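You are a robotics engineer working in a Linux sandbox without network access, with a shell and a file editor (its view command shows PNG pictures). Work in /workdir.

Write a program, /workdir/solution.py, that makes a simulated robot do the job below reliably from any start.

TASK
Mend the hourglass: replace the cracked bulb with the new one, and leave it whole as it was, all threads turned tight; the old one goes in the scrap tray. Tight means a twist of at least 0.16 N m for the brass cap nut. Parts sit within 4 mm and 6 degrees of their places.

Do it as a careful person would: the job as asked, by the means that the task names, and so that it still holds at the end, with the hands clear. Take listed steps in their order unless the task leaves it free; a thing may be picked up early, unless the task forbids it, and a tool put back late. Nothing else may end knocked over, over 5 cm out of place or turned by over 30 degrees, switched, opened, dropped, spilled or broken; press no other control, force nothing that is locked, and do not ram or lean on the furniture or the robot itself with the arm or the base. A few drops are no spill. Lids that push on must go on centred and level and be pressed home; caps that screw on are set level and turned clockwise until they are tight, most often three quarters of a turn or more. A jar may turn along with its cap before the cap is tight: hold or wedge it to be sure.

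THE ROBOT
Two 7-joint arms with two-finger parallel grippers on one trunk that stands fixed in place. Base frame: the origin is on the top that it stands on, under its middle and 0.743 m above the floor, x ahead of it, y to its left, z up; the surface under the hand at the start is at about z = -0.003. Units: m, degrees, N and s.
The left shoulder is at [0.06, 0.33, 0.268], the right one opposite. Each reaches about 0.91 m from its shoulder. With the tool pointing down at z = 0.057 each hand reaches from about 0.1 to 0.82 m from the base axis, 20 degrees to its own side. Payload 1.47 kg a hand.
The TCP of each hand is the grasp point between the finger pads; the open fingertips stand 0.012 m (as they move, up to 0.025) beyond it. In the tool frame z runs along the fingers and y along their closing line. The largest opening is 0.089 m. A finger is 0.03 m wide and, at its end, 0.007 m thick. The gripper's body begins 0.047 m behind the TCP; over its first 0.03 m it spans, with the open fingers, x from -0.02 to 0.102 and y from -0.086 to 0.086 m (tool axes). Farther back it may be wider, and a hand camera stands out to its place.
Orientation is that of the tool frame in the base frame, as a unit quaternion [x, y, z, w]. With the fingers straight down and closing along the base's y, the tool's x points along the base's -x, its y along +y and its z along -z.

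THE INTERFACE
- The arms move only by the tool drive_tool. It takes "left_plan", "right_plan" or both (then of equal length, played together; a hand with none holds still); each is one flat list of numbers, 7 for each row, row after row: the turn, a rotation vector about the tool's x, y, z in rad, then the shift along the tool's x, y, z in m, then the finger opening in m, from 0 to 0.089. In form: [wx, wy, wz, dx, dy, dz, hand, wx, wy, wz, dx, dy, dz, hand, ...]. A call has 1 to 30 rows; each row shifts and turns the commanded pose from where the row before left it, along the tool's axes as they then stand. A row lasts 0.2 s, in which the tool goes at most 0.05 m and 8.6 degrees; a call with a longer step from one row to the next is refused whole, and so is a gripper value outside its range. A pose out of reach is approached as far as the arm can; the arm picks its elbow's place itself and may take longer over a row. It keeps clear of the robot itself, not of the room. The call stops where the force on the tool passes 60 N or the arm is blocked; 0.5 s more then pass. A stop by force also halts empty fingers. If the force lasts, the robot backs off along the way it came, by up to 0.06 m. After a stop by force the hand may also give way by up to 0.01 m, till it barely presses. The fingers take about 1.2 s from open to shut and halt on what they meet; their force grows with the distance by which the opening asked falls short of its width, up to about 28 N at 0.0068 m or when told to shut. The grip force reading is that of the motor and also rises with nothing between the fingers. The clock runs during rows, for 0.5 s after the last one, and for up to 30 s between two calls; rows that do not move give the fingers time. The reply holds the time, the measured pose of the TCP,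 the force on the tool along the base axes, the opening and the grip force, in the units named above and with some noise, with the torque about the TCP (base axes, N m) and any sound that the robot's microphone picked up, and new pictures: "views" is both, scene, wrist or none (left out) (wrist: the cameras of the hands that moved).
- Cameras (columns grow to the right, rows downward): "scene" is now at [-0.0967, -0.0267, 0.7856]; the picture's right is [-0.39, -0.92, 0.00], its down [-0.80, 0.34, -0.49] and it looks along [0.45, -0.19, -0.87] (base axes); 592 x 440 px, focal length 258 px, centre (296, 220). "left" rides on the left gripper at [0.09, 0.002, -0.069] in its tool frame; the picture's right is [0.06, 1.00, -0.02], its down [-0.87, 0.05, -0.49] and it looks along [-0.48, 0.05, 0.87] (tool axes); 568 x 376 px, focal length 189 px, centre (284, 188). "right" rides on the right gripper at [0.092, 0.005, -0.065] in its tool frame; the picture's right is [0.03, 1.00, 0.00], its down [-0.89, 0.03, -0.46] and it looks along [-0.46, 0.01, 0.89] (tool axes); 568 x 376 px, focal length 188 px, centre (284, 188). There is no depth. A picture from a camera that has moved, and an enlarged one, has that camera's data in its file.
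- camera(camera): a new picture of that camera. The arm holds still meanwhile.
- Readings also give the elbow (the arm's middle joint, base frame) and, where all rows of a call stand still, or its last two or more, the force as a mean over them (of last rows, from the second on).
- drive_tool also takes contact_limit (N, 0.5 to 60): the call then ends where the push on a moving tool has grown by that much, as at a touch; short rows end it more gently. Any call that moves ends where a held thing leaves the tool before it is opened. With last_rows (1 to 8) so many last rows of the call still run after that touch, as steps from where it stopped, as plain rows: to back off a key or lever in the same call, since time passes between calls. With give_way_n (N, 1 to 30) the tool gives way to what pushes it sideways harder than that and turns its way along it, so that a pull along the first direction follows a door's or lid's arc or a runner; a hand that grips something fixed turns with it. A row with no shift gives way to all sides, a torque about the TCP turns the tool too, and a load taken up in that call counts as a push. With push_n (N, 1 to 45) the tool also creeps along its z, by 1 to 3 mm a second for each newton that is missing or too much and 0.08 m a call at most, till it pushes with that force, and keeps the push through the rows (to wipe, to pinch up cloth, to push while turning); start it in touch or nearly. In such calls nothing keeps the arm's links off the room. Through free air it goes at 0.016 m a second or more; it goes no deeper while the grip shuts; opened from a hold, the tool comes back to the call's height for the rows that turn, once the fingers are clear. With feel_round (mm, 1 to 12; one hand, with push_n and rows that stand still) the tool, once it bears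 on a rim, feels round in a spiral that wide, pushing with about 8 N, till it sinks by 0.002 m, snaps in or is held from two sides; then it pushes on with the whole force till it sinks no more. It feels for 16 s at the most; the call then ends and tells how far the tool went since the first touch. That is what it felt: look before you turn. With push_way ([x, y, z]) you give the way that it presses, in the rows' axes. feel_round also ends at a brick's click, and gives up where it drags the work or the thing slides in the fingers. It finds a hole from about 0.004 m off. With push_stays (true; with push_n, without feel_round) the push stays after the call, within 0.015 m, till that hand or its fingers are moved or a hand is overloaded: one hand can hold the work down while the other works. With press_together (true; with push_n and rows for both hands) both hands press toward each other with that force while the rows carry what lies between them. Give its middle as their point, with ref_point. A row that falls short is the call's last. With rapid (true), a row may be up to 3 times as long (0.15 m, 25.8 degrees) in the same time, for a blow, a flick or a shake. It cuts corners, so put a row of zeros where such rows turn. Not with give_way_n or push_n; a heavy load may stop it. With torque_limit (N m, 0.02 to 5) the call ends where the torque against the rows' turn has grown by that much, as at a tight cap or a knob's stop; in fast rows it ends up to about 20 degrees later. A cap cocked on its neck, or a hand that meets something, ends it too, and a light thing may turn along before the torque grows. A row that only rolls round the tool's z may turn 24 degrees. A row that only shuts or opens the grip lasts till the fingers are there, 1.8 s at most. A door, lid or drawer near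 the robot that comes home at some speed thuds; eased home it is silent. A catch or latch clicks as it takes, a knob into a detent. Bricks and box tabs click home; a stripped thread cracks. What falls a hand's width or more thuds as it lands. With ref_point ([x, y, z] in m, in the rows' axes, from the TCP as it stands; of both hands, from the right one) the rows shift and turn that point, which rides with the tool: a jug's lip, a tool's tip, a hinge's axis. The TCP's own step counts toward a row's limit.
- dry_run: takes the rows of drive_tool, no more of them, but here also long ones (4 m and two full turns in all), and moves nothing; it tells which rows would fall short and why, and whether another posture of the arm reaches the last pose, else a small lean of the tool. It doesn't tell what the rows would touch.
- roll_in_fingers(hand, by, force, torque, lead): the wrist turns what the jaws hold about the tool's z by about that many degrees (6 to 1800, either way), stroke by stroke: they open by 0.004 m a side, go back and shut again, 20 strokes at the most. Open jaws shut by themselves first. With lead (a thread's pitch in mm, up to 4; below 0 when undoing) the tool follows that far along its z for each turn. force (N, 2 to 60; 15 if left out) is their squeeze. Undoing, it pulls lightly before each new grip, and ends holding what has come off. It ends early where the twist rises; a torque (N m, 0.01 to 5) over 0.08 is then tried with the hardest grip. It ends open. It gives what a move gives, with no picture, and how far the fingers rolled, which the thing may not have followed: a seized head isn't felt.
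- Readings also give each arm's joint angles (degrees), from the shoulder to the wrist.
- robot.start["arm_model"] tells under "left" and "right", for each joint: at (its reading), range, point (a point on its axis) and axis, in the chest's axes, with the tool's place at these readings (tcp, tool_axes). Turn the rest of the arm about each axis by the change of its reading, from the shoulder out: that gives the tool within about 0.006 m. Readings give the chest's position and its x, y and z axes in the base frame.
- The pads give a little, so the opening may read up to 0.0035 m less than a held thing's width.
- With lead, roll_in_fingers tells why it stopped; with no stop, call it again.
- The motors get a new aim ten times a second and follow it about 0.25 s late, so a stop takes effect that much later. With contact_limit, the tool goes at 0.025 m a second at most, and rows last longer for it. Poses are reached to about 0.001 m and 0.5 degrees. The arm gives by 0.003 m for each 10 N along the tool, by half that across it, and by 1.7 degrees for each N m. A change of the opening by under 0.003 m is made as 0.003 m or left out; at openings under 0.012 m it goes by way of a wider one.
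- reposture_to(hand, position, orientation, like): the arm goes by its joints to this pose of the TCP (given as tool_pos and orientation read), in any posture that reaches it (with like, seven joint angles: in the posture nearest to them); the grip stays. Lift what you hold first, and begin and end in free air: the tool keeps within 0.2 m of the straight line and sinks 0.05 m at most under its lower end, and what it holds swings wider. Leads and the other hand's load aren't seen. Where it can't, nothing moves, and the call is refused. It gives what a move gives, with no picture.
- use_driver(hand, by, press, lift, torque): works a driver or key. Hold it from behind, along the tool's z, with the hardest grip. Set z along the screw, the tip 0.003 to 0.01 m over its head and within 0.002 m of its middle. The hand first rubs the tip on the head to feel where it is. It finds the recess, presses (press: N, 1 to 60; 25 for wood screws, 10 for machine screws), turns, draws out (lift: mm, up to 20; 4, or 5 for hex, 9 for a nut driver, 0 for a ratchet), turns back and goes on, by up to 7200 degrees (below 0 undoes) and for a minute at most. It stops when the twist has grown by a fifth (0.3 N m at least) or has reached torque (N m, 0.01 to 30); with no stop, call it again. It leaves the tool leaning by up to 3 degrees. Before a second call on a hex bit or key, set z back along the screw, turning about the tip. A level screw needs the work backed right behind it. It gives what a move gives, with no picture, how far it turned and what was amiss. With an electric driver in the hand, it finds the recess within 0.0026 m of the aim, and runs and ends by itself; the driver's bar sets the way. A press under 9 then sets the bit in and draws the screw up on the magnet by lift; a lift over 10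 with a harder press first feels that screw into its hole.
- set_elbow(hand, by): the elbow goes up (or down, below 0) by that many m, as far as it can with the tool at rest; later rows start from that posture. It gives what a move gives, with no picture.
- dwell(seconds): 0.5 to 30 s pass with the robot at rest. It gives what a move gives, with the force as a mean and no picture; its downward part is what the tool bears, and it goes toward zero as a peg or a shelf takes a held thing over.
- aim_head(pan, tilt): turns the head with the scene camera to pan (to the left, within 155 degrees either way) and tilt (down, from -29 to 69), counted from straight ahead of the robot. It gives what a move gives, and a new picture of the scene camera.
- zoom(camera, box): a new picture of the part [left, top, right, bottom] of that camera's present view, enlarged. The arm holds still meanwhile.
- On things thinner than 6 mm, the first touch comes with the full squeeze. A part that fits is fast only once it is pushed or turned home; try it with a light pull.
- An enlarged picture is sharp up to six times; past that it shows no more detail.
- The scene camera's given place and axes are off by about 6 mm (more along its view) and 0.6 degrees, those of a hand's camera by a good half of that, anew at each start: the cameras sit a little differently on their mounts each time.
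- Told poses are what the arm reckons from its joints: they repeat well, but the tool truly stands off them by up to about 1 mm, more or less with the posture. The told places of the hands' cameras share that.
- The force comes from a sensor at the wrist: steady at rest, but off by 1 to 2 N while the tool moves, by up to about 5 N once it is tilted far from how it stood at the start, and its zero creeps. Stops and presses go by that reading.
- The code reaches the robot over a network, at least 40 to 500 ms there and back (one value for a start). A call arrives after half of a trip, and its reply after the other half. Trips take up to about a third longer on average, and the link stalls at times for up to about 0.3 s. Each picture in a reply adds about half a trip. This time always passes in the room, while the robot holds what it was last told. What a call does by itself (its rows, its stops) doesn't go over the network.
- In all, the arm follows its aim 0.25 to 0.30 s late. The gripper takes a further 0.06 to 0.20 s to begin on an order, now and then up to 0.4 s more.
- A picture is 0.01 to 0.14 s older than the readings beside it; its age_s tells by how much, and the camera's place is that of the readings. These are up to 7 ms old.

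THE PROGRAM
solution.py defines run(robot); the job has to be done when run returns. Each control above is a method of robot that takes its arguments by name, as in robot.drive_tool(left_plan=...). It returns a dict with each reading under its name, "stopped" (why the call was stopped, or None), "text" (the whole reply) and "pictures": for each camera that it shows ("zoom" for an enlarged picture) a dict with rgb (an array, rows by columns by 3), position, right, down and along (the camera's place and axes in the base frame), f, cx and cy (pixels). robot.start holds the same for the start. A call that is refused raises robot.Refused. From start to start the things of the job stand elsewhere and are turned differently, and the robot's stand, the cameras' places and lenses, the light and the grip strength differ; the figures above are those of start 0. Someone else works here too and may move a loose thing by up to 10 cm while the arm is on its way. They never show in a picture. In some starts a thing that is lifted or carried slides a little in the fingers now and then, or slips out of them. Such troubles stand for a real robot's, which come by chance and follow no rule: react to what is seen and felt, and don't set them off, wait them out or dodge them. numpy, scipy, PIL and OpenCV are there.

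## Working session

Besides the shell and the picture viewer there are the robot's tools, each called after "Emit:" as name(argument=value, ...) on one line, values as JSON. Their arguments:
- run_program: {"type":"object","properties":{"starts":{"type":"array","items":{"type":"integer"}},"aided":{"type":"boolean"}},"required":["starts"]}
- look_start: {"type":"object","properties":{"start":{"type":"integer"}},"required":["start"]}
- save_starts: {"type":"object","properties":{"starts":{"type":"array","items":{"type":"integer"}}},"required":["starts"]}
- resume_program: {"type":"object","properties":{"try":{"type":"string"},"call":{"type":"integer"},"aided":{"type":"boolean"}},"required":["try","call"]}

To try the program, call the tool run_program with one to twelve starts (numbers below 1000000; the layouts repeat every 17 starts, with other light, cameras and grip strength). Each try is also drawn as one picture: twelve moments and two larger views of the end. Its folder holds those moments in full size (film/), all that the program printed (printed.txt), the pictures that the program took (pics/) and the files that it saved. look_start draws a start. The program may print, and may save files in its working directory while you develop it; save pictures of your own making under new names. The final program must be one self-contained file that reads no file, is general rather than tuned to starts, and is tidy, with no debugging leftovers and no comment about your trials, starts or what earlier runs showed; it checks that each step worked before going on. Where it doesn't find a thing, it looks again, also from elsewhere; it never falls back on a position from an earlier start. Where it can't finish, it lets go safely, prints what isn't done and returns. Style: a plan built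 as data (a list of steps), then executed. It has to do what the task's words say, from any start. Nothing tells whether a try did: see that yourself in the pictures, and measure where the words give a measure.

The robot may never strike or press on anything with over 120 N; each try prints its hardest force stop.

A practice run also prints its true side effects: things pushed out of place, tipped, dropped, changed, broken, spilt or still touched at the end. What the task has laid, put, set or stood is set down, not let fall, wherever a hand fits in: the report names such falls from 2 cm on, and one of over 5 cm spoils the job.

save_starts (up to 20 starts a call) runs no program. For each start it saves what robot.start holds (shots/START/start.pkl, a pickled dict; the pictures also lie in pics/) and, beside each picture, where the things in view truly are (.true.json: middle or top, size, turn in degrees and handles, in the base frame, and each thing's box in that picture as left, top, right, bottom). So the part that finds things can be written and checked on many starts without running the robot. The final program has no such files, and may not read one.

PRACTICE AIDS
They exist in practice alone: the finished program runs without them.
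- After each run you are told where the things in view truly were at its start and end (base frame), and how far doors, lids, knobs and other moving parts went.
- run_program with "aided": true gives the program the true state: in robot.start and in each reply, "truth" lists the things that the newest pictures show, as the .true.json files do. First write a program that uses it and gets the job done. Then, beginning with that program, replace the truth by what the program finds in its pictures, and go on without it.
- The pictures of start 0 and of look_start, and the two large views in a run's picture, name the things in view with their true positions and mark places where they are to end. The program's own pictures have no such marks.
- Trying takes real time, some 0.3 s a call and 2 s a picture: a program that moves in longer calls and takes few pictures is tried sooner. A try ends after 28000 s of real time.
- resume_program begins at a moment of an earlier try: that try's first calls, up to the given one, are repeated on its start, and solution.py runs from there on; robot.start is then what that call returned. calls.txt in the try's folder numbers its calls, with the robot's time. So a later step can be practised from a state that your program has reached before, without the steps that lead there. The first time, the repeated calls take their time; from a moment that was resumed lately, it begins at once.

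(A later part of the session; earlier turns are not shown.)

```bash
cd /workdir && cat dev/p6_bench.py dev/p7_fallen.py
```

```text
# ---------------------------------------------------------------- finding and handling things

NUT_NAMES = 'first cap nut', 'second cap nut', 'third cap nut'
LOOK_HEIGHT = 0.075
SLACK = 0.013                          # how much wider than a thing the fingers open


class Bench:
    """The two arms and what is known of the table."""

    def __init__(self, robot):
        self.link = Link(robot)
        self.worker, self.helper = Arm(self.link, 'left'), Arm(self.link, 'right')
        self.stand, self.tray, self.plate, self.collar = make_stand(), make_tray(), make_plate(), make_collar()
        self.old_bulb, self.new_bulb = make_bulb('cracked bulb', True), make_bulb('new bulb', False)
        self.nuts = [make_nut(name, post) for name, post in zip(NUT_NAMES, POSTS)]
        self.parts = [*self.nuts, self.plate, self.collar, self.old_bulb, self.new_bulb]
        self.on_table = [make_leaflet(), self.tray, self.stand, self.new_bulb, make_cork_rest(), make_plant()]
        self.things = {thing.name: thing for thing in self.on_table + self.parts}
        self.table = -3 * MM
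        self.fixtures = MAST
        self.overview = []             # views of the whole table
        self.home = None               # where the stand was found
        self.way_out = []              # the helper's way back from the stand

    # ---- room

    @property
    def hourglass(self):
        return [self.stand, *(part for part in self.parts if part.mounted)]

    def bodies(self, besides=(), exact=False):
        known = [thing for thing in self.things.values() if thing.pose and not thing.lost]
        return np.vstack([self.fixtures, *(thing.body(thing.pose, exact) for thing in known
                                           if thing not in (*besides, self.worker.load))])

    def obstacles(self, besides=(), exact=False):
        """What the working hand has to keep clear of."""
        return np.vstack([self.bodies(besides, exact), self.helper.body, drum(0.085, 0.6, at=self.worker.shoulder)])

    def bare(self, points):
        return np.any([view.shows(WOOD, points)[0] for view in self.overview], axis=0)

    def twist_room(self, point, besides=()):
        """For each of the TWISTS, the room that the working hand has at a point."""
        return self.worker.room(point, TWISTS, self.obstacles(besides))

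    def free_twists(self, point, besides=()):
        room = self.twist_room(point, besides)
        return TWISTS[room >= min(CLEARANCE, room.max() - 3 * MM)]

    def best_twist(self, room, liking=0.0):
        return TWISTS[np.argmax(np.minimum(room, 0.04) - 5e-5 * np.abs(TWISTS - liking))]

    def go(self, point, twist):
        self.worker.travel(point, twist, self.obstacles())

    def straighten(self):
        self.worker.straighten(self.bodies())

    def place_stand(self, pose):
        """Note where the stand is, with all that is mounted in it, and what it looks like now."""
        self.stand.pose = pose
        for part in self.hourglass[1:]:
            part.pose = pose.shifted(part.seat + part.rise * UP)
        if self.plate.mounted:
            bare_post = np.vstack([STUD, copies(HOLE, self.plate.seat)])
            self.stand.outline = np.vstack([BASE, copies(RIM, self.plate.seat)])
            self.stand.detail = np.vstack([copies(self.plate.outline, self.plate.seat), *(
                copies(NUT, nut.seat + nut.rise * UP) if nut.mounted else copies(bare_post, post)
                for nut, post in zip(self.nuts, POSTS))])
        else:
            self.stand.outline = BASE
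            self.stand.detail = np.vstack([BASE, copies(np.vstack([STUD, LEDGE, PILLAR]), POSTS)])

    def note(self, thing, pose):
        if thing is self.stand:
            self.place_stand(pose)
        else:
            thing.pose = pose

    # ---- finding

    def spot(self, thing, views, places):
        """Pick a thing out in wide views, at one of the places; tells whether it was there."""
        taken = np.vstack([self.bodies(self.hourglass if thing is self.stand else [thing]),
                           self.worker.body[:1], self.helper.body[:1]])
        places = places[gap(placed(drum(0.012, 0.01), places, 0), taken) > 0]
        guess = (thing.pose or Pose(np.zeros(3), np.eye(3))).upright(self.table)
        sizes = np.array(thing.sizes) / guess.scale
        pose, score = search(views, thing.outline, guess, places, thing.step, thing.turns, sizes, thing.colours)
        if score > thing.sure:
            self.note(thing, pose)
        return score > thing.sure

    def views_from(self, point, count, points, margin):
        """Pictures of the points from a place above them, with the hand's camera on as many sides."""
        arm = self.worker
        self.straighten()
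        places = point + np.arange(0, max(0.3 - point[2], MM), 0.02)[:, None] * UP
        rooms = np.array([np.median(self.twist_room(place)) for place in places])
        point = places[np.argmax(rooms >= min(CLEARANCE, rooms.max() - 3 * MM))]
        free = self.free_twists(point)
        cameras = point + 0.09 * toward(arm.azimuth(point) + free) + 0.07 * UP
        sights = np.linspace(at_height(point, points[:, 2].max()), cameras, 20)[4:]
        hidden = gap(placed(drum(0.01, 0.0), sights, 0), self.bodies()).min(0) < 0
        choices = [[np.abs(wrap(free - first - 360 * k / count)).argmin() for k in range(count)] for first in free]
        choice = min(choices, key=lambda i: np.linalg.norm(toward(free[i]).sum(0)) + hidden[i].sum()
                     + 0.001 * abs(free[i[0]] - arm.twist) + 0.002 * np.abs(free[i]).max())
        views = []
        for twist in sorted(free[choice], reverse=bool(arm.twist > free[choice].mean())):
            self.go(point, twist)
            views.append(arm.view(points, margin))
        return views

    def lookouts(self, middle):
        """Two places and twists, far apart, from which the hand's camera looks at a point from aside."""
        arm = self.worker
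        offsets, sides = np.array(list(product((0.05, 0.11, 0.17, 0.25), range(0, 360, 15)))).T
        points = middle + offsets[:, None] * toward(sides)
        twists = np.clip(arm.twist_for(points, sides), TWISTS[0], TWISTS[-1])
        radii = apart(points, arm.shoulder)
        wants = [0.24 - radii, radii - arm.reach(middle[2]) + 0.03, 0.07 - arm.room(points, twists, self.obstacles())]
        effort = np.abs(offsets - 0.11) + 1e-4 * np.abs(twists) + 10 * np.maximum(wants, 0).sum(0)
        pairs = effort + effort[:, None] + 0.001 * np.maximum(120 - np.abs(wrap(sides - sides[:, None])), 0)
        chosen = sorted(np.unravel_index(pairs.argmin(), pairs.shape), key=lambda i: abs(twists[i] - arm.twist))
        return [(points[i], twists[i]) for i in chosen]

    def wide_views(self, middle):
        """Two pictures of the table around a point, from high above."""
        arm = self.worker
        self.straighten()
        arm.rise(0.25)
        arm.opening = 0.088
        views = []
        for point, twist in self.lookouts(at_height(middle, self.table + 0.3)):
            self.go(point, twist)
            views.append(arm.view())
        return views

    def seek(self, thing, reach):
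        """Look for a thing that stands on the table within reach of where it was."""
        middle = at_height(thing.pose.origin, self.table)
        return self.spot(thing, self.wide_views(middle), around(middle, reach, thing.step))

    def match(self, thing, views, margin, any_turn=False):
        """Fit a thing that lies within a margin of its noted pose; gives the pose and the match."""
        pose, keyed = thing.pose, thing in (self.stand, self.plate)
        turns = range(-60, 60, 4) if any_turn else range(-28, 29, 4)
        pose, _ = search(views, thing.detail, pose, around(pose.origin, margin, 2 * MM), 2 * MM,
                         turns if keyed else (0,))
        pose, _ = search(views, thing.detail, pose, around(pose.origin, 3 * MM, MM), MM,
                         range(-3, 4) if keyed else (0,))
        return fit(views, thing.detail, pose, z=2 * MM * (len(views) > 1), yaw=2.0 * keyed)

    def measure(self, thing, margin=0.012, any_turn=False):
        """The exact pose of a thing from two close views, or None where it isn't about as noted."""
        self.place_stand(self.stand.pose)
        self.worker.opening = max(self.worker.opening, 0.05)
        views = self.views_from(at_height(thing.top, self.skyline(thing) + LOOK_HEIGHT), 2,
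                                thing.pose.point(thing.detail[:, POINT]), margin)
        pose, score = self.match(thing, views, margin, any_turn)
        return pose if score > (0.2 if thing is self.stand else 0.33) else None

    def glance(self, thing, margin):
        """The pose of a thing as the hand's camera sees it from where it is, or None."""
        pose, score = self.match(thing, [self.worker.view(thing.pose.point(thing.detail[:, POINT]), margin)], margin)
        return pose if score > 0.25 else None

    def slide(self):
        """Note how far the load has slid down in the fingers."""
        arm, thing = self.worker, self.worker.load
        view = arm.view(thing.pose.point(thing.detail[:, POINT]), 0.008)
        pose, _ = search([view], thing.detail, thing.pose, thing.pose.origin + np.arange(-12, 4)[:, None] * MM * UP, MM)
        pose, score = fit([view], thing.detail, pose, xy=0.6 * MM, z=2 * MM, tilt=1.5)
        slide = thing.pose.origin[2] - pose.origin[2] if score > 0.3 else 0.0
        arm.held.origin[2] += slide
        arm.track_load()
        return slide

    def confirm(self, thing, any_turn=False):
        """Tell whether a thing stands about where it is noted, and note its exact pose."""
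        pose = self.measure(thing, 0.02 if thing is self.stand else 0.012, any_turn)
        if pose:
            self.note(thing, pose.upright(thing.pose.origin[2]))
        return pose is not None

    def find_stand(self):
        stand = self.stand
        if not (self.confirm(stand)
                or any(self.seek(stand, reach) and self.confirm(stand, True) for reach in (0.13, 0.13, 0.35))):
            raise Trouble('the stand is nowhere to be seen')

    # ---- handling

    def skyline(self, thing, origin=None):
        """The height over which the fingertips are clear of a thing and of a frame around it."""
        framed = apart(thing.pose.origin if origin is None else origin, self.stand.pose.origin) < STAND_RADIUS
        return max(other.top[2] for other in [thing, *(self.hourglass if framed else ())])

    def frame_twist(self):
        """A twist at which the open fingers fit between the pillars."""
        arm, point = self.worker, self.stand.pose.point(0.14 * UP)
        twists = arm.twist_for(point, self.stand.pose.yaw + np.array([60, 180, 300]))
        twists = twists[np.abs(twists) <= TWISTS[-1]]
        room = arm.room(point, twists, self.obstacles(self.hourglass))
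        return twists[np.argmax(np.minimum(room, 0.04) - 5e-5 * np.abs(twists))]

    def reach_for(self, thing, twist):
        """Bring the open fingers down around a thing."""
        arm = self.worker
        goal = arm.pose_for(thing.grasp, twist)
        self.go(at_height(goal.origin, self.skyline(thing) + 0.032), twist)
        arm.settle(Pose(at_height(goal.origin, arm.position[2]), goal.axes))
        whole = self.stand if thing.mounted and self.plate.mounted else thing
        seen = self.glance(whole, 6 * MM)
        if not seen or apart(seen.origin, whole.pose.origin) > 4 * MM:
            raise Trouble(f'the {thing.name} is no longer where it was seen')
        if arm.creep(goal.origin[2], 3, 4 * MM) and arm.position[2] > goal.origin[2] + 1.5 * MM:
            raise Trouble(f'something is in the way of the fingers at the {thing.name}')
        arm.settle(goal)

    def pick(self, thing, twist=None):
        """Take a thing whose pose is known, and lift it clear of its place."""
        arm = self.worker
        framed = self.skyline(thing) > thing.top[2]
        arm.opening = thing.span + SLACK
        if twist is None:
            besides = self.hourglass if thing.mounted else [thing]
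            twist = self.frame_twist() if framed else self.best_twist(self.twist_room(thing.grasp, besides))
        self.reach_for(thing, twist)
        arm.close_on(thing)
        if thing is self.plate:
            view = arm.view(thing.pose.point(thing.detail[:, POINT]), 5 * MM)
            pose, _ = search([view], thing.detail, thing.pose, around(thing.pose.origin, 2 * MM, MM), MM, range(-16, 17))
            thing.pose = Pose(thing.pose.origin, fit([view], thing.detail, pose, yaw=2.0)[0].axes, pose.scale)
        arm.carry(thing)
        if arm.creep(arm.position[2] + 0.021, 7, 3 * MM):
            arm.let_go()
            raise Trouble(f'the {thing.name} does not come up')

    def lower(self, origin, twist, above, push=2.5):
        """Carry the load over a place and let it down till it bears; gives how far over the place."""
        arm = self.worker
        axes = arm.pose_for(origin, twist).axes
        goal = Pose(origin - axes @ arm.held.origin, axes)
        if apart(arm.position, goal.origin) < 8 * MM:
            arm.rise(goal.origin[2] + above)
        self.go(goal.origin + above * UP, arm.twist_for(goal.origin, goal.yaw))
        near = Pose(goal.origin + min(above, 0.035) * UP, axes)
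        if above <= 0.035 or not arm.creep(near.origin[2], 3, 5 * MM):
            arm.settle(near)
            arm.creep(goal.origin[2] - 0.012, push, 1.5 * MM)
        over = arm.position[2] - goal.origin[2]
        return over - self.slide() if over > 2 * MM else over

    def leave(self, thing):
        """Open the fingers and draw them up clear of a thing."""
        self.worker.let_go()
        self.worker.rise(self.skyline(thing) + 0.04)

    def set_down(self, origin, besides=()):
        arm, thing = self.worker, self.worker.load
        twist = self.best_twist(self.twist_room(origin + arm.held.origin[2] * UP, besides))
        if not -7 * MM < self.lower(origin, twist, 0.02) < 0.011:
            self.fixtures = np.vstack([self.fixtures, drum(0.02, 0.02, at=origin)])
            raise Trouble(f'the {thing.name} finds no level footing')
        arm.let_go()
        thing.pose = thing.pose.upright(origin[2])
        self.leave(thing)

    def free_places(self, radius, height):
        """Places on bare table with room for a thing and for the hand at a height over it, best first."""
        arm, obstacles = self.worker, self.obstacles()
        places = grid(*WORK_AREA, 0.015, self.table)
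        places = places[np.abs(apart(places, arm.shoulder) - 0.43) < 0.16]
        places = places[self.bare(places[:, None] + ring(radius + 0.02, 0.0, 12)).mean(1) > 0.8]
        if not len(places):
            raise Trouble('there is no bare table in reach')
        room = np.array([arm.room(places + height * UP, twist, obstacles) for twist in TWISTS[::4]])
        wants = [max(0.06 - radius, 0.03) - gap(placed(drum(radius, height), places, 0), obstacles),
                 np.maximum(CLEARANCE - room, 0).mean(0) / 2,
                 (0.22 - apart(places, MAST[0])) / 3, (0.25 - apart(places, self.helper.shoulder)) / 3]
        return places[np.argsort(apart(places, self.stand.pose.origin) + 20 * np.maximum(wants, 0).sum(0))]

    def touch(self, point):
        """The height at which the shut fingers meet a surface that is near a point."""
        arm = self.worker
        arm.play(arm.fingers(0.0))
        self.go(point + 0.045 * UP, self.best_twist(self.twist_room(point + 0.045 * UP), arm.twist))
        if not arm.creep(point[2] + 0.006, 2, 2 * MM):
            raise Trouble('the fingers meet nothing where a surface was seen')
        height = arm.position[2] - fingertip(0.0)
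        arm.rise(point[2] + 0.05)
        return height
# ---------------------------------------------------------------- parts that have fallen or were moved

SLANT = -15                            # how the hand leans to get in beside something tall


def rests(part, views, places, step, colours=()):
    """For each way in which a part may lie, its best pose on the places and the match; best first."""
    found = []
    for tilt in part.tilts:
        count = int(5 * part.extent * abs(np.sin(np.radians(tilt))) / step) + 1
        for yaw in np.arange(count) * 360 / count:
            pose = part.resting(tipped(yaw, tilt))
            found.append(search(views, part.outline, pose, places + pose.origin, step, colours=colours))
    return sorted(found, key=lambda rest: -rest[1])


def footholds(bench, part, middle):
    """Places around a point on which a part may rest: on the table and on the flat things there."""
    places, exact = around(at_height(middle, bench.table), 0.16, part.step), part is not bench.plate
    flats = bench.bodies([thing for thing in bench.things.values() if thing.core is None], exact)
    decks = [places[apart(places, flat) < flat[2]] + (flat[4] - bench.table) * UP
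             for flat in flats[len(bench.fixtures):] if flat[2] > 0.015]
    places = np.unique(np.vstack([places, *decks]), axis=0)
    taken = np.vstack([bench.bodies([part], exact), bench.worker.body[:1], bench.helper.body[:1]])
    return places[gap(placed(drum(4 * MM, 0.01, MM), places, 0), taken) > 0]


def examine(bench, part):
    """Tell from close by whether a part is where it was spotted, and note how it lies."""
    floor, step = part.bottom, 0.6 * part.step
    look = at_height(floor, max(bench.skyline(part), floor[2] + part.height) + LOOK_HEIGHT)
    views = bench.views_from(look, 2, part.middle[None], part.extent + 0.012)
    fits = [fit(views, part.outline, pose, z=3 * MM, tilt=3, yaw=6, spread=step)
            for pose, _ in rests(part, views, around(floor, 0.011, step), step)[:24]]
    part.pose, score = max(fits, key=lambda rest: rest[1])
    if part.askew:
        return score > 0.33
    part.pose = part.pose.upright(floor[2] if abs(part.pose.origin[2] - floor[2]) < 3 * MM else part.pose.origin[2])
    return bench.confirm(part, any_turn=True)


def back_in_seat(bench, part):
    """Tell whether a part that was lost over the stand has fallen into its own place there."""
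    seat = bench.stand.pose.shifted(part.seat)
    play = THREAD * (part in bench.nuts)
    if apart(part.pose.origin, seat.origin) < 0.05:
        part.pose = seat.shifted(play * UP)
        pose = bench.measure(part)
        if pose and apart(pose.origin, seat.origin) < 3 * MM and abs(pose.origin[2] - seat.origin[2] - play) < play + 3 * MM:
            part.mounted, part.rise = True, float(np.clip(pose.origin[2] - seat.origin[2], 0, play))
            bench.place_stand(bench.stand.pose)
    return part.mounted


def hunt(bench, part, last):
    """Search the table for a part, first around its last place and then farther out."""
    tried, colours = [np.zeros(3)], [colour for colour in part.colours if colour[0] is not WOOD]
    for offset in (np.zeros(3), *ring(0.17, 0.0, 6)):
        with suppress(Trouble):
            views = bench.wide_views(np.clip((last + offset)[:2], *WORK_AREA))
            places = footholds(bench, part, last + offset)
            for reach in (0.09, 0.25, 0.25):
                fresh = places[(apart(places[:, None], tried).min(1) > 0.015) & (apart(places, last + offset) < reach)]
                pose, score = rests(part, views, fresh, part.step, colours)[0]
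                if score > part.sure:
                    part.pose = pose
                    tried.append(part.middle)
                    if examine(bench, part):
                        return True
    return False


def locate(bench, part):
    """Find a loose part exactly, wherever and however it lies."""
    last = part.pose
    if part.lost or part.askew or not bench.confirm(part):
        part.lost = True
        if not (back_in_seat(bench, part) or hunt(bench, part, last.origin)):
            part.pose = last
            raise Trouble(f'the {part.name} is nowhere to be seen')
        part.lost = False


def is_handy(bench, part):
    """Whether a part is in its seat, or stands where the hand gets at it from straight above."""
    bench.worker.opening = part.span + SLACK
    return part.mounted or not part.askew and bench.twist_room(part.grasp, [part]).max() > 4 * MM


def gather(bench, part):
    """Pick up a part that lies askew or in a tight spot, if possible with the camera toward its top."""
    arm, grasp, axis = bench.worker, part.grasp, part.pose.axes[:, 2]
    arm.opening = part.span + SLACK
    asides = np.arange(-180, 180, 180 if part.height * apart(axis, UP) > 0.05 else 15)
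    twists = arm.twist_for(grasp, heading(axis) + asides)
    misfit = (2e-5 * np.abs(asides) + 4 * MM * np.abs(toward(asides)[:, 1])) * apart(axis, UP)
    merits = {(twist, lean): min(room, 8 * MM) - wrong - 2e-4 * abs(lean) - 1e-6 * abs(twist) - (abs(twist) > 160)
              for lean in (0, SLANT)
              for twist, wrong, room in zip(twists, misfit, arm.room(grasp, twists, bench.obstacles([part], True), lean))}
    twist, lean = max(merits, key=merits.get)
    if merits[twist, lean] < -0.012:
        raise Trouble(f'the hand does not get at the {part.name}')
    axes, tip = arm.pose_for(grasp, twist, lean).axes, fingertip(part.span)
    goal = Pose(grasp - tip * (UP + axes[:, 2]) + 0.014 * abs(axes[2, 0]) * UP, axes)
    high = goal.shifted((goal.origin[2] - LEANING_HEIGHT) * UP)
    bench.go(high.origin, arm.twist_for(high.origin, goal.yaw))
    arm.move(arm.line(high))
    arm.settle(high)
    if arm.creep(goal.origin[2], 3, 5 * MM) and arm.position[2] > goal.origin[2] + 4 * MM:
        raise Trouble(f'something is in the way of the fingers at the {part.name}')
    arm.play(arm.fingers(0.0))
    arm.carry(part)
    if arm.creep(arm.position[2] + 0.03, 7, 4 * MM):
        arm.let_go()
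        raise Trouble(f'the {part.name} does not come up')
    arm.unlean()


def can_lean(bench, way, twist):
    """Whether the working arm gets through these poses and keeps clear of everything."""
    arm = bench.worker
    joints = arm.natural_joints(way[0].origin, twist)
    for pose in way:
        joints = arm.chain.solve(pose, joints)
        if joints is None or joints[3] > 168 or abs(joints[2]) > 60:
            return False
        if gap(arm.chain.body(joints)[6:-4], bench.obstacles()[:-1]) < CLEARANCE / 2:
            return False
    return True


def lay_down(bench, place, twist, lean):
    """Let the load down with its middle over a place and the hand leaning, if the arm can."""
    arm, part = bench.worker, bench.worker.load
    hand = arm.pose_for(place, twist, lean)
    goal = place + part.resting(hand.axes @ arm.held.axes).origin - hand.axes @ arm.held.origin
    high = Pose(at_height(goal, LEANING_HEIGHT), hand.axes)
    twist = arm.twist_for(goal, arm.azimuth(place) + twist)
    way = [arm.pose_for(high.origin, twist, lean / 2), high, Pose(goal + 0.025 * UP, hand.axes)]
    if abs(twist) > TWISTS[-1] or not can_lean(bench, way, twist):
        return False
    bench.go(high.origin, twist)
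    if not arm.can_follow([high, Pose(goal, hand.axes)]):
        return False
    for pose in way[1:]:
        arm.move(arm.line(pose, ROW_SHIFT / 2))
    arm.creep(goal[2] - 0.015, 2.5, 1.5 * MM)
    arm.let_go()
    part.lost = True
    arm.creep(arm.position[2] + 0.05, 8, 5 * MM)
    arm.unlean()
    return True


def stand_up(bench):
    """Set the load down in the open, with the hand leaning so that it comes as near upright as may be."""
    arm, part = bench.worker, bench.worker.load
    axis = arm.held.axes[:, 2]
    wanted = wrap(np.degrees(np.arctan2(axis[0], -axis[2])) - 20) + 20
    backward = wanted < -45
    lean = 0.0 if backward else min(wanted, 95 if part.grip > 0.09 else 50)
    places = bench.free_places(part.extent + 0.01, part.grip + fingertip(0.0))[:200:8]
    options = list(product(places, (100, -100, 130, -130) if backward else (70, -70, 100, -100, 35, -35, 0)))
    for place, twist in options:
        room = arm.room(place + (part.grip + 0.02) * UP, twist, bench.obstacles(), lean)
        if room > CLEARANCE and lay_down(bench, place, twist, lean):
            return
    if not any(lay_down(bench, place, twist, 0.0) for place, twist in options):
        raise Trouble(f'there is no room to lay the {part.name} down')


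def lay_aside(bench):
    """Set the load down where it is easy to pick up again."""
    arm = bench.worker
    bench.straighten()
    if arm.load.askew:
        stand_up(bench)
    else:
        bench.set_down(bench.free_places(arm.load.bulk[0, 2], arm.held.origin[2])[0])


def retrieve(bench, part):
    """Find a loose part and, where it lies askew or in a tight spot, stand it up in the open."""
    for _ in range(6):
        locate(bench, part)
        if is_handy(bench, part):
            return
        gather(bench, part)
        lay_aside(bench)
    raise Trouble(f'the {part.name} does not stay upright')


def is_mounted(bench, part):
    """Whether a part is in its place in the stand. A loose one is found and made ready to pick up."""
    if not part.mounted:
        retrieve(bench, part)
    return part.mounted


def free_hand(bench):
    """Get the working hand empty and clear."""
    arm, part = bench.worker, bench.worker.load
    if part:
        arm.creep(arm.position[2] + 0.02, 8, 3 * MM)
        arm.unlean()
        lay_aside(bench)
        part.lost = True
    arm.let_go()
    arm.unlean()
    arm.rise(LEANING_HEIGHT)
```

```bash
cd /workdir && cat dev/p8_steps.py
```

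```text
# ---------------------------------------------------------------- getting ready

def survey(bench):
    """Find everything on the table roughly, with both hands' cameras and the head's."""
    arms = sorted((bench.worker, bench.helper), key=lambda arm: abs(arm.position[1]))
    for arm in arms:
        arm.rise(CEILING)
        arm.reposture(LOOKOUT)
    bench.overview = [bench.link.scene_view(), *(arm.view() for arm in arms)]
    for swing in (0, 40, 20):
        for arm in arms if swing else ():
            arm.reposture(LOOKOUT + swing * np.eye(7)[0])
            bench.overview.append(arm.view())
            arm.reposture(LOOKOUT)
        for thing in bench.things.values():
            thing.pose = None
        if all([bench.spot(thing, bench.overview, grid(*thing.area, thing.step, bench.table))
                for thing in bench.on_table]):
            break
    for thing in (bench.stand, bench.new_bulb, bench.tray):
        if not thing.pose:
            raise Trouble(f'the {thing.name} is nowhere to be seen')
    strips = grid((0.2, -0.9), (0.5, 0.9), 0.02, bench.table).reshape(16, -1, 3)
    table = strips[0, bench.bare(strips).mean(0) > 0.4, 1]
    walls = [drum(5.0, 2.0, at=(0.2, y)) for y in (table.min(initial=-0.4) - 5.1, table.max(initial=0.4) + 5.1)]
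    bench.fixtures = np.vstack([MAST, *walls])


def move_efforts(bench, places, arm, other):
    """For each place, how awkward it is to bring the stand there and to have an arm work on it."""
    start = bench.stand.pose.origin
    way = start + np.array([0, 1 / 3, 2 / 3, 1])[:, None, None] * (places - start)
    spacing = gap(placed(bench.stand.bulk, way, 0), bench.bodies(bench.hourglass))
    radius, distance = apart(places, arm.shoulder), apart(places, start)
    wants = [0.25 - apart(places, other.shoulder), 0.27 - radius, radius - arm.reach(0.31) + 0.04,
             0.205 - apart(places, MAST[0]), 3 * (np.minimum(spacing[0], 0.04) - spacing.min(0))]
    unknown = (distance > STAND_RADIUS + 0.04) & ~bench.bare(places)
    return distance + 0.05 * (distance > MM) + 5 * np.maximum(wants, 0).sum(0) + unknown


def work_place(bench, arm, other):
    """The nearest place for the stand at which an arm has room to work, and how awkward that is."""
    places = around(bench.stand.pose.origin, 0.17, 0.01)
    effort = move_efforts(bench, places, arm, other)
    stretch = sum(max(abs(apart(thing.pose.origin, arm.shoulder) - 0.42) - 0.22, 0)
                  for thing in (bench.new_bulb, bench.tray))
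    return places[effort.argmin()], effort.min() + 20 * stretch + 0.1 * apart(bench.tray.pose.origin, arm.shoulder)


def choose_arms(bench):
    """Give the work to the arm that is better placed, and fold the other one out of its way."""
    pair = bench.worker, bench.helper
    bench.worker, bench.helper = min(pair, pair[::-1], key=lambda arms: work_place(bench, *arms)[1])
    helper = bench.helper
    work = np.vstack([drum(0.17, 0.7, at=thing.pose.origin) for thing in (bench.stand, bench.new_bulb, bench.tray)])

    def hindrance(joints):
        crowding = np.maximum(0.15 - gap(helper.chain.body(joints)[:, None], work), 0)
        return (helper.room_on_way(joints, bench.bodies()) < 0.02) + (crowding ** 2).sum() + 2e-5 * np.abs(joints).sum()

    helper.rest = min((np.array([turn, -20, swing - turn, 100, 0, 100, 0.0])
                       for turn in (0, 60, 115) for swing in (0, -25, -50)), key=hindrance)
    helper.reposture(helper.rest)


def calibrate(bench):
    """Find the stand's size and pose exactly, and with them how the hand's camera is mounted."""
    arm, stand = bench.worker, bench.stand
    if not (bench.seek(stand, 0.13) or bench.seek(stand, 0.35)):
        raise Trouble('the stand is nowhere to be seen')
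    arm.mount_error = np.zeros(6)
    views = bench.views_from(stand.top + LOOK_HEIGHT * UP, 4, stand.pose.point(stand.detail[:, POINT]), 0.012)
    rough = stand.pose
    poses = []
    for view in views:
        stand.pose, _ = search([view], copies(bench.plate.outline, bench.plate.seat), rough,
                               around(rough.origin, 0.024, 2 * MM), 2 * MM, sizes=np.arange(0.9, 1.11, 0.015) / rough.scale)
        poses.append(bench.match(stand, [view], 2 * MM, any_turn=True)[0])
    slopes = np.vstack([np.hstack([np.eye(3), -view.tool.axes[:, :2]]) for view in views] + [0.15 * np.eye(5)[3:]])
    tops = [pose.point(STUD_TOP * UP) for pose in poses]
    solution = np.linalg.lstsq(slopes, np.concatenate([*tops, (0, 0)]), rcond=None)[0]
    for view in views:
        view.correct([*solution[3:], 0, 0, 0, 0])
    yaw = heading(toward(3 * np.array([pose.yaw for pose in poses])).sum(0)) / 3
    pose = Pose(solution[:3], turned(yaw * UP), np.mean([pose.scale for pose in poses])).shifted(-STUD_TOP * UP)
    pose, score = fit(views, stand.detail, pose, z=8 * MM, yaw=2, scale=0.03, mount=(3 * MM, 3 * MM, 0, 0.4, 0.4, 0.4))
    bench.place_stand(pose)
    if score < 0.35:
        raise Trouble('the top of the hourglass does not show clearly')

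    knob = bench.plate.top
    top = bench.touch(knob)
    table = bench.touch(bench.free_places(0.02, fingertip(0.0))[0] + (top - knob[2] + pose.origin[2] - bench.table) * UP)
    scale = (top - table) / (PLATE_SEAT + KNOB_TOP)
    if abs(scale - pose.scale) > 0.05:
        raise Trouble('the hourglass does not feel as tall as it looks')
    camera = np.mean([(view.origin - knob) @ view.tool.axes for view in views], axis=0)
    arm.mount_error = views[0].error + np.pad((scale / pose.scale - 1) * camera + (knob[2] - top) * UP, (0, 3))
    bench.table, bench.home = table, Pose(at_height(pose.origin, table), pose.axes, scale)
    for thing in (stand, *bench.parts):
        thing.sizes = (scale,)
    bench.place_stand(bench.home)


def shift_stand(bench, goal):
    """Lift the whole hourglass a little by its knob and carry it to a pose."""
    arm, stand, plate = bench.worker, bench.stand, bench.plate
    for _ in range(4):
        way, turn = goal.origin - stand.pose.origin, wrap(goal.yaw - stand.pose.yaw)
        if np.linalg.norm(way) < 2.5 * MM and abs(turn) < 3:
            return
        arm.opening = plate.span + SLACK
        there = TWISTS + arm.azimuth(plate.grasp) + turn - arm.azimuth(plate.grasp + way)
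        room = np.minimum(bench.twist_room(plate.grasp, bench.hourglass),
                          arm.room(plate.grasp + way, there, bench.obstacles(bench.hourglass)))
        askew = np.abs(toward(TWISTS + arm.azimuth(plate.grasp)) @ way)
        bench.reach_for(plate, bench.best_twist(np.minimum(room, 0.02) - 0.1 * askew - (np.abs(there) > TWISTS[-1])))
        arm.close_on(plate)
        start, held = arm.tool, stand.pose.seen_from(arm.tool)
        for share, lift, step in ((0, 0.02, 4 * MM), (1, 0.02, 8 * MM), (1, 0.0, 2 * MM)):
            hand = Pose(start.origin + share * way + lift * UP, turned(share * turn * UP) @ start.axes)
            if arm.play(arm.rows_through(arm.line(hand, step))):
                break
        bench.place_stand(arm.tool.carrying(held).upright(bench.table))
        bench.leave(plate)
        bench.find_stand()
    raise Trouble('the stand does not stay where it is put')


def make_room(bench):
    """Where the stand is too close to the robot for the hand to turn over it, move it out."""
    pose = bench.stand.pose
    if apart(work_place(bench, bench.worker, bench.helper)[0], pose.origin) > MM:
        bench.seek(bench.new_bulb, 0.13)
        bench.find_stand()
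        shift_stand(bench, Pose(work_place(bench, bench.worker, bench.helper)[0], pose.axes, pose.scale))


def put_back(bench):
    bench.find_stand()
    shift_stand(bench, bench.home)


# ---------------------------------------------------------------- nuts

SNUG, TIGHT, FIRM = 0.09, 0.18, 0.26   # twists in N m
LEAN = 50                              # how far from upright the hand that holds the stand leans
PECKS = np.vstack([np.zeros(3), ring(1.5 * MM, 0.0, 6)])


def stroke_range(bench, nut):
    """The widest range of twists through which the hand can turn over a nut's post."""
    seat = bench.stand.pose.point(nut.seat)
    free = bench.free_twists(seat + (nut.grip + fingertip(nut.span)) * UP, bench.hourglass)
    run = max(np.split(free, np.flatnonzero(np.diff(free) > 9) + 1), key=len)
    if len(run) < 5:
        raise Trouble(f'the hand has no room to turn the {nut.name}')
    return run[0], run[-1]


def stroke(bench, nut, start, end, rate=ROW_ROLL, **options):
    """Grip a nut anew at one twist and turn it to another; tells whether the twist stopped it."""
    arm = bench.worker
    if arm.opening == 0.0:
        arm.play(arm.fingers(nut.span + SLACK) + arm.roll(start - arm.twist))
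        seen = bench.glance(bench.stand, 0.01)
        if not seen:
            raise Trouble('the stand is no longer where it was seen')
        bench.place_stand(seen)
        arm.settle(arm.pose_for(nut.grasp, start))
    start = arm.twist
    stopped = arm.play(arm.fingers(0.0) + arm.roll(end - start, max((end - start) / 360 * PITCH, -nut.rise), rate),
                       **options)
    if not arm.pinches(nut):
        nut.mounted, nut.lost = False, True
        raise Trouble(f'the fingers lost the {nut.name}')
    nut.rise = float(np.clip(nut.rise + (arm.twist - start) / 360 * PITCH, 0, THREAD))
    bench.place_stand(bench.stand.pose)
    return 'torque' in (stopped or '')


def is_threaded(arm):
    """Tell by a light pull whether the nut in the fingers is on its thread."""
    return arm.creep(arm.position[2] + 0.012, 2.5, MM)


def take_off_nut(bench, nut):
    arm = bench.worker
    if not is_mounted(bench, nut):
        return
    bench.find_stand()
    arm.opening = nut.span + SLACK
    low, high = stroke_range(bench, nut)
    bench.reach_for(nut, low)
    for _ in range(int(3600 / (high - low))):
        stroke(bench, nut, low, high)
        if nut.rise > THREAD * 0.6 and not is_threaded(arm):
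            nut.pose = nut.pose.upright(nut.pose.origin[2] + arm.position[2] - nut.grasp[2])
            arm.carry(nut)
            return lay_aside(bench)
    raise Trouble(f'the {nut.name} does not come off')


def start_nut(bench, nut):
    """Set a nut on its stud and turn it till the thread takes it."""
    arm = bench.worker
    bench.pick(nut)
    low, high = stroke_range(bench, nut)
    for peck in PECKS:
        if -3 * MM < bench.lower(bench.stand.pose.point(nut.seat) + THREAD * UP + peck, high, 0.017) < 5 * MM:
            arm.play([arm.row(shift=(0, 0, MM))] + arm.roll(low - high, (low - high) / 360 * PITCH))
            if is_threaded(arm):
                arm.load, nut.mounted, nut.rise = None, True, THREAD - PITCH / 2
                return bench.place_stand(bench.stand.pose)
    raise Trouble(f'the {nut.name} does not take the thread')


def screw_on_nut(bench, nut):
    arm = bench.worker
    bench.find_stand()
    mounted = is_mounted(bench, nut)
    arm.opening = nut.span + SLACK
    low, high = stroke_range(bench, nut)
    if mounted:
        bench.reach_for(nut, high)
    else:
        start_nut(bench, nut)
    stopped = False
    for _ in range(int(3600 / (high - low)) + 4):
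        rate = 4 if stopped else ROW_ROLL if nut.rise > 1.5 * MM else 16
        stopped = stroke(bench, nut, min(high, low + 60) if stopped else high, low, rate, torque_limit=SNUG)
        if stopped and rate == 4:
            nut.rise = 0.0
            bench.leave(nut)
            return check_seated(bench, nut)
    raise Trouble(f'the {nut.name} does not run down')


def hold_poses(bench, pose):
    """Ways for the helper to lean its fingertips on the base of the stand in that pose, best first."""
    helper, worker = bench.helper, bench.worker
    worker.opening = bench.nuts[0].span + SLACK
    grasps = [pose.point(nut.seat) + (nut.grip + fingertip(nut.span)) * UP for nut in bench.nuts]
    things = bench.bodies(bench.hourglass)
    fixed = np.vstack([things, worker.body[:-5]])
    crowd = np.vstack([things, drum(STAND_RADIUS * pose.scale, bench.plate.top[2], at=pose.origin)])
    options = []
    for middle, aside, side in product((60, 180, 300), range(-56, 57, 16), (-90, 90)):
        out = pose.yaw + middle + aside
        along, across = -np.sin(np.radians(LEAN)) * toward(out) - np.cos(np.radians(LEAN)) * UP, toward(out + side)
        axes = np.column_stack([across, np.cross(along, across), along])
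        near = pose.point(0.05 * toward(middle) + BASE_TOP * UP) + 0.013 * UP - fingertip(0) * along
        way = [Pose(near + 0.05 * toward(out) + rise * UP, axes) for rise in (0.22, 0.03)] + [Pose(near, axes)]
        swing = helper.azimuth(near - 0.25 * along) * helper.chain.spindles[0, 2]
        seeds = [np.array([swing, 0, 0, 140, bend, 55, roll]) for bend in (-55, 0, 55) for roll in range(-120, 121, 60)]
        low = helper.chain.solve(way[-1], max(seeds, key=lambda seed: (helper.chain.forward(seed)[0].axes * axes).sum()))
        high = None if low is None else helper.chain.solve(way[0], low)
        if high is None or low[3] > 168 or abs(low[2]) > 60:
            continue
        body = helper.chain.body(low)[3:]
        room = min(gap(body, fixed), gap(body[-6:], helper.body[:1]), helper.room_on_way(high, crowd),
                   *(np.percentile(worker.room(grasp, TWISTS, body), 65) for grasp in grasps))
        if room > CLEARANCE / 2:
            options.append((min(room, 0.06) - 2e-4 * abs(aside) - 2e-3 * max(low[3] - 155, 0), high, way))
    return [option[1:] for option in sorted(options, key=lambda option: -option[0])]


def turn_to_helper(bench):
    """Turn the stand, and move it if need be, till the helper can get at its base."""
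    pose = bench.stand.pose
    places = around(pose.origin, 0.09, 0.03)
    efforts = move_efforts(bench, places, bench.worker, bench.helper)
    for place, turn in product(places[np.argsort(efforts)[:14]], (30, -30, 60)):
        goal = Pose(place, turned(turn * UP) @ pose.axes, pose.scale)
        if len(hold_poses(bench, goal)) > 1:
            return shift_stand(bench, goal)


def step_back(bench):
    arm = bench.worker
    bench.go(arm.chain.forward(LOOKOUT)[0].origin, 0)


def hold_stand(bench):
    """Press the stand down on the table with the other hand, so that it cannot turn along."""
    helper = bench.helper
    release_stand(bench)
    bench.find_stand()
    options = hold_poses(bench, bench.stand.pose)
    step_back(bench)
    helper.play(helper.fingers(0.0))
    for joints, way in options[:6]:
        try:
            helper.reposture(joints)
        except Trouble:
            continue
        if helper.can_follow(way[1:]):
            bench.way_out = way[1::-1]
            helper.move(helper.line(way[1], 0.025))
            helper.move(helper.line(way[2], 0.015))
            helper.creep(way[2].origin[2] - 0.016, 3, 2 * MM)
            idle = helper.reading('force')[2]
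            helper.play([helper.row()] * 5, push_n=20, push_way=-UP @ helper.tool.axes, push_stays=True)
            if helper.reading('force')[2] - idle < 10:
                raise Trouble('the fingers do not bear on the base')
            return
        helper.reposture(helper.rest)
    bench.find_stand()
    turn_to_helper(bench)
    raise Trouble('the other hand does not get to the base')


def release_stand(bench):
    helper = bench.helper
    if bench.way_out:
        step_back(bench)
        with suppress(Trouble):
            helper.move(helper.line(Pose(helper.position + 0.025 * UP, helper.tool.axes), 4 * MM))
        while bench.way_out:
            helper.move(helper.line(bench.way_out[0], 0.025))
            bench.way_out.pop(0)
        helper.reposture(helper.rest)


def tighten_nut(bench, nut):
    """Turn a seated nut on slowly, well past the twist asked for, and test it with a new grip."""
    arm = bench.worker
    arm.opening = nut.span + SLACK
    low, high = stroke_range(bench, nut)
    middle, half = (low + high) / 2, min((high - low) / 2, 45)
    bench.go(nut.grasp + 0.04 * UP, middle + half)
    bench.place_stand(bench.glance(bench.stand, 0.02) or bench.stand.pose)
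    bench.reach_for(nut, middle + half)
    for attempt in range(12):
        firm = stroke(bench, nut, middle + half, middle - half, 4, torque_limit=FIRM)
        if (firm or attempt % 3 == 2) and stroke(bench, nut, middle + half / 2, middle - half, 4, torque_limit=TIGHT):
            arm.play(arm.roll(-8, rate=4))
            return bench.leave(nut)
    raise Trouble(f'the {nut.name} does not get tight')


# ---------------------------------------------------------------- loose parts

def take_off(bench, part):
    if is_mounted(bench, part):
        bench.find_stand()
        bench.pick(part)
        lay_aside(bench)


def find_tray(bench):
    if not (bench.seek(bench.tray, 0.13) or bench.seek(bench.tray, 0.35)):
        raise Trouble('the scrap tray is nowhere to be seen')


def scrap(bench, bulb):
    """Stand the cracked bulb in the tray or, where it has fallen over, lay it there lengthwise."""
    arm, tray = bench.worker, bench.tray
    find_tray(bench)
    floor = tray.pose.point(4 * MM * UP)
    if bulb.mounted:
        bench.find_stand()
    else:
        locate(bench, bulb)
    if is_handy(bench, bulb):
        bench.pick(bulb)
    else:
        gather(bench, bulb)
    if not bulb.askew:
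        bench.set_down(floor, [tray])
    elif not any(lay_down(bench, floor, twist, 0.0)
                 for twist in sorted(arm.twist_for(floor, tray.pose.yaw + np.array([0, 180])), key=abs)):
        raise Trouble(f'the hand does not get the {bulb.name} over the scrap tray')


def check_scrapped(bench, bulb):
    find_tray(bench)
    locate(bench, bulb)
    if (np.abs((bulb.middle - bench.tray.pose.origin) @ bench.tray.pose.axes)[:2] > (0.055, 0.028)).any():
        scrap(bench, bulb)
        raise Trouble(f'the {bulb.name} does not stay in the scrap tray')


def check_seated(bench, part):
    """See that a part that was just put in sits in its place."""
    seat = bench.stand.pose.point(part.seat)
    pose = bench.measure(part)
    if pose is None:
        raise Trouble(f'the {part.name} does not show in its place')
    if part in bench.nuts:
        part.rise = max(pose.origin[2] - seat[2], 0.0) * (pose.origin[2] - seat[2] > 2 * MM)
        seated = not part.rise
    else:
        part.pose = pose
        seated = part.mounted = apart(pose.origin, seat) < 3 * MM and abs(pose.origin[2] - seat[2]) < 3 * MM
    if not seated:
        raise Trouble(f'the {part.name} does not sit in its place')


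def put_in(bench, part):
    """Fetch the new bulb, the collar or the plate and let it down into its place."""
    arm, stand = bench.worker, bench.stand
    if not part.mounted and (part.lost or not is_handy(bench, part)):
        retrieve(bench, part)
    bench.find_stand()
    seat = stand.pose.point(part.seat)
    if part is bench.collar and not part.mounted:
        seat = at_height((bench.measure(bench.new_bulb) or stand.pose).origin, seat[2])
    if part is bench.new_bulb and not part.mounted:
        bench.seek(part, 0.13)
    if is_mounted(bench, part):
        return check_seated(bench, part)
    if part is bench.plate:
        there = arm.twist_for(seat, TWISTS + arm.azimuth(part.grasp) + stand.pose.yaw - part.pose.yaw)
        room = np.minimum(bench.twist_room(part.grasp, [part]),
                          arm.room(seat + 0.04 * UP, there, bench.obstacles([part, *bench.hourglass])))
        bench.pick(part, bench.best_twist(room - (np.abs(there) > 140)))
        twist = arm.twist_for(seat, arm.tool.yaw + stand.pose.yaw - part.pose.yaw)
    else:
        bench.pick(part)
        twist = bench.frame_twist()
    for peck in PECKS:
        if abs(bench.lower(seat + peck, twist, stand.top[2] + 0.013 - seat[2], 7 if part is bench.plate else 4)) < 3 * MM:
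            arm.let_go()
            part.mounted = True
            bench.leave(part)
            return check_seated(bench, part)
    raise Trouble(f'the {part.name} does not go into its place')


# ---------------------------------------------------------------- the plan

@dataclass(frozen=True)
class Step:
    words: str
    action: callable
    thing: str = None
    needed: bool = True                # whether the job ends where this step fails

    def __str__(self):
        return self.words.format(self.thing)


ATTEMPTS = 5

PLAN = [
    Step('look over the table', survey),
    Step('choose the working arm', choose_arms),
    Step('measure the hourglass', calibrate),
    Step('make room to work', make_room, needed=False),
    *(Step('take off the {}', take_off_nut, name) for name in NUT_NAMES),
    Step('take off the {}', take_off, 'top plate'),
    Step('take off the {}', take_off, 'cork collar'),
    Step('put the {} in the scrap tray', scrap, 'cracked bulb'),
    Step('see that the {} stays in the tray', check_scrapped, 'cracked bulb', needed=False),
    Step('put in the {}', put_in, 'new bulb'),
    Step('put on the {}', put_in, 'cork collar'),
    Step('put on the {}', put_in, 'top plate'),
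    *(Step('screw on the {}', screw_on_nut, name) for name in NUT_NAMES),
    Step('hold the stand', hold_stand, needed=False),
    *(Step('tighten the {}', tighten_nut, name) for name in NUT_NAMES),
    Step('let go of the stand', release_stand),
    Step('put the hourglass back in its place', put_back),
    Step('take the hands away', step_back),
]


def perform(bench, step):
    """Try a step several times, with the hand freed in between; gives the last trouble, or None."""
    things = [bench.things[step.thing]] if step.thing else []
    trouble = None
    for _ in range(ATTEMPTS):
        try:
            if trouble:
                free_hand(bench)
            step.action(bench, *things)
            return None
        except Trouble as latest:
            trouble = latest
    return trouble


def run(robot):
    bench = Bench(robot)
    for index, step in enumerate(PLAN):
        trouble = perform(bench, step)
        if trouble and step.needed:
            for action in (free_hand, release_stand, step_back):
                perform(bench, Step('let go', action))
            print(f'Stopped, because {trouble}. Not done: ' + '; '.join(map(str, PLAN[index:])) + '.')
            return
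    print('The hourglass is mended.')
```

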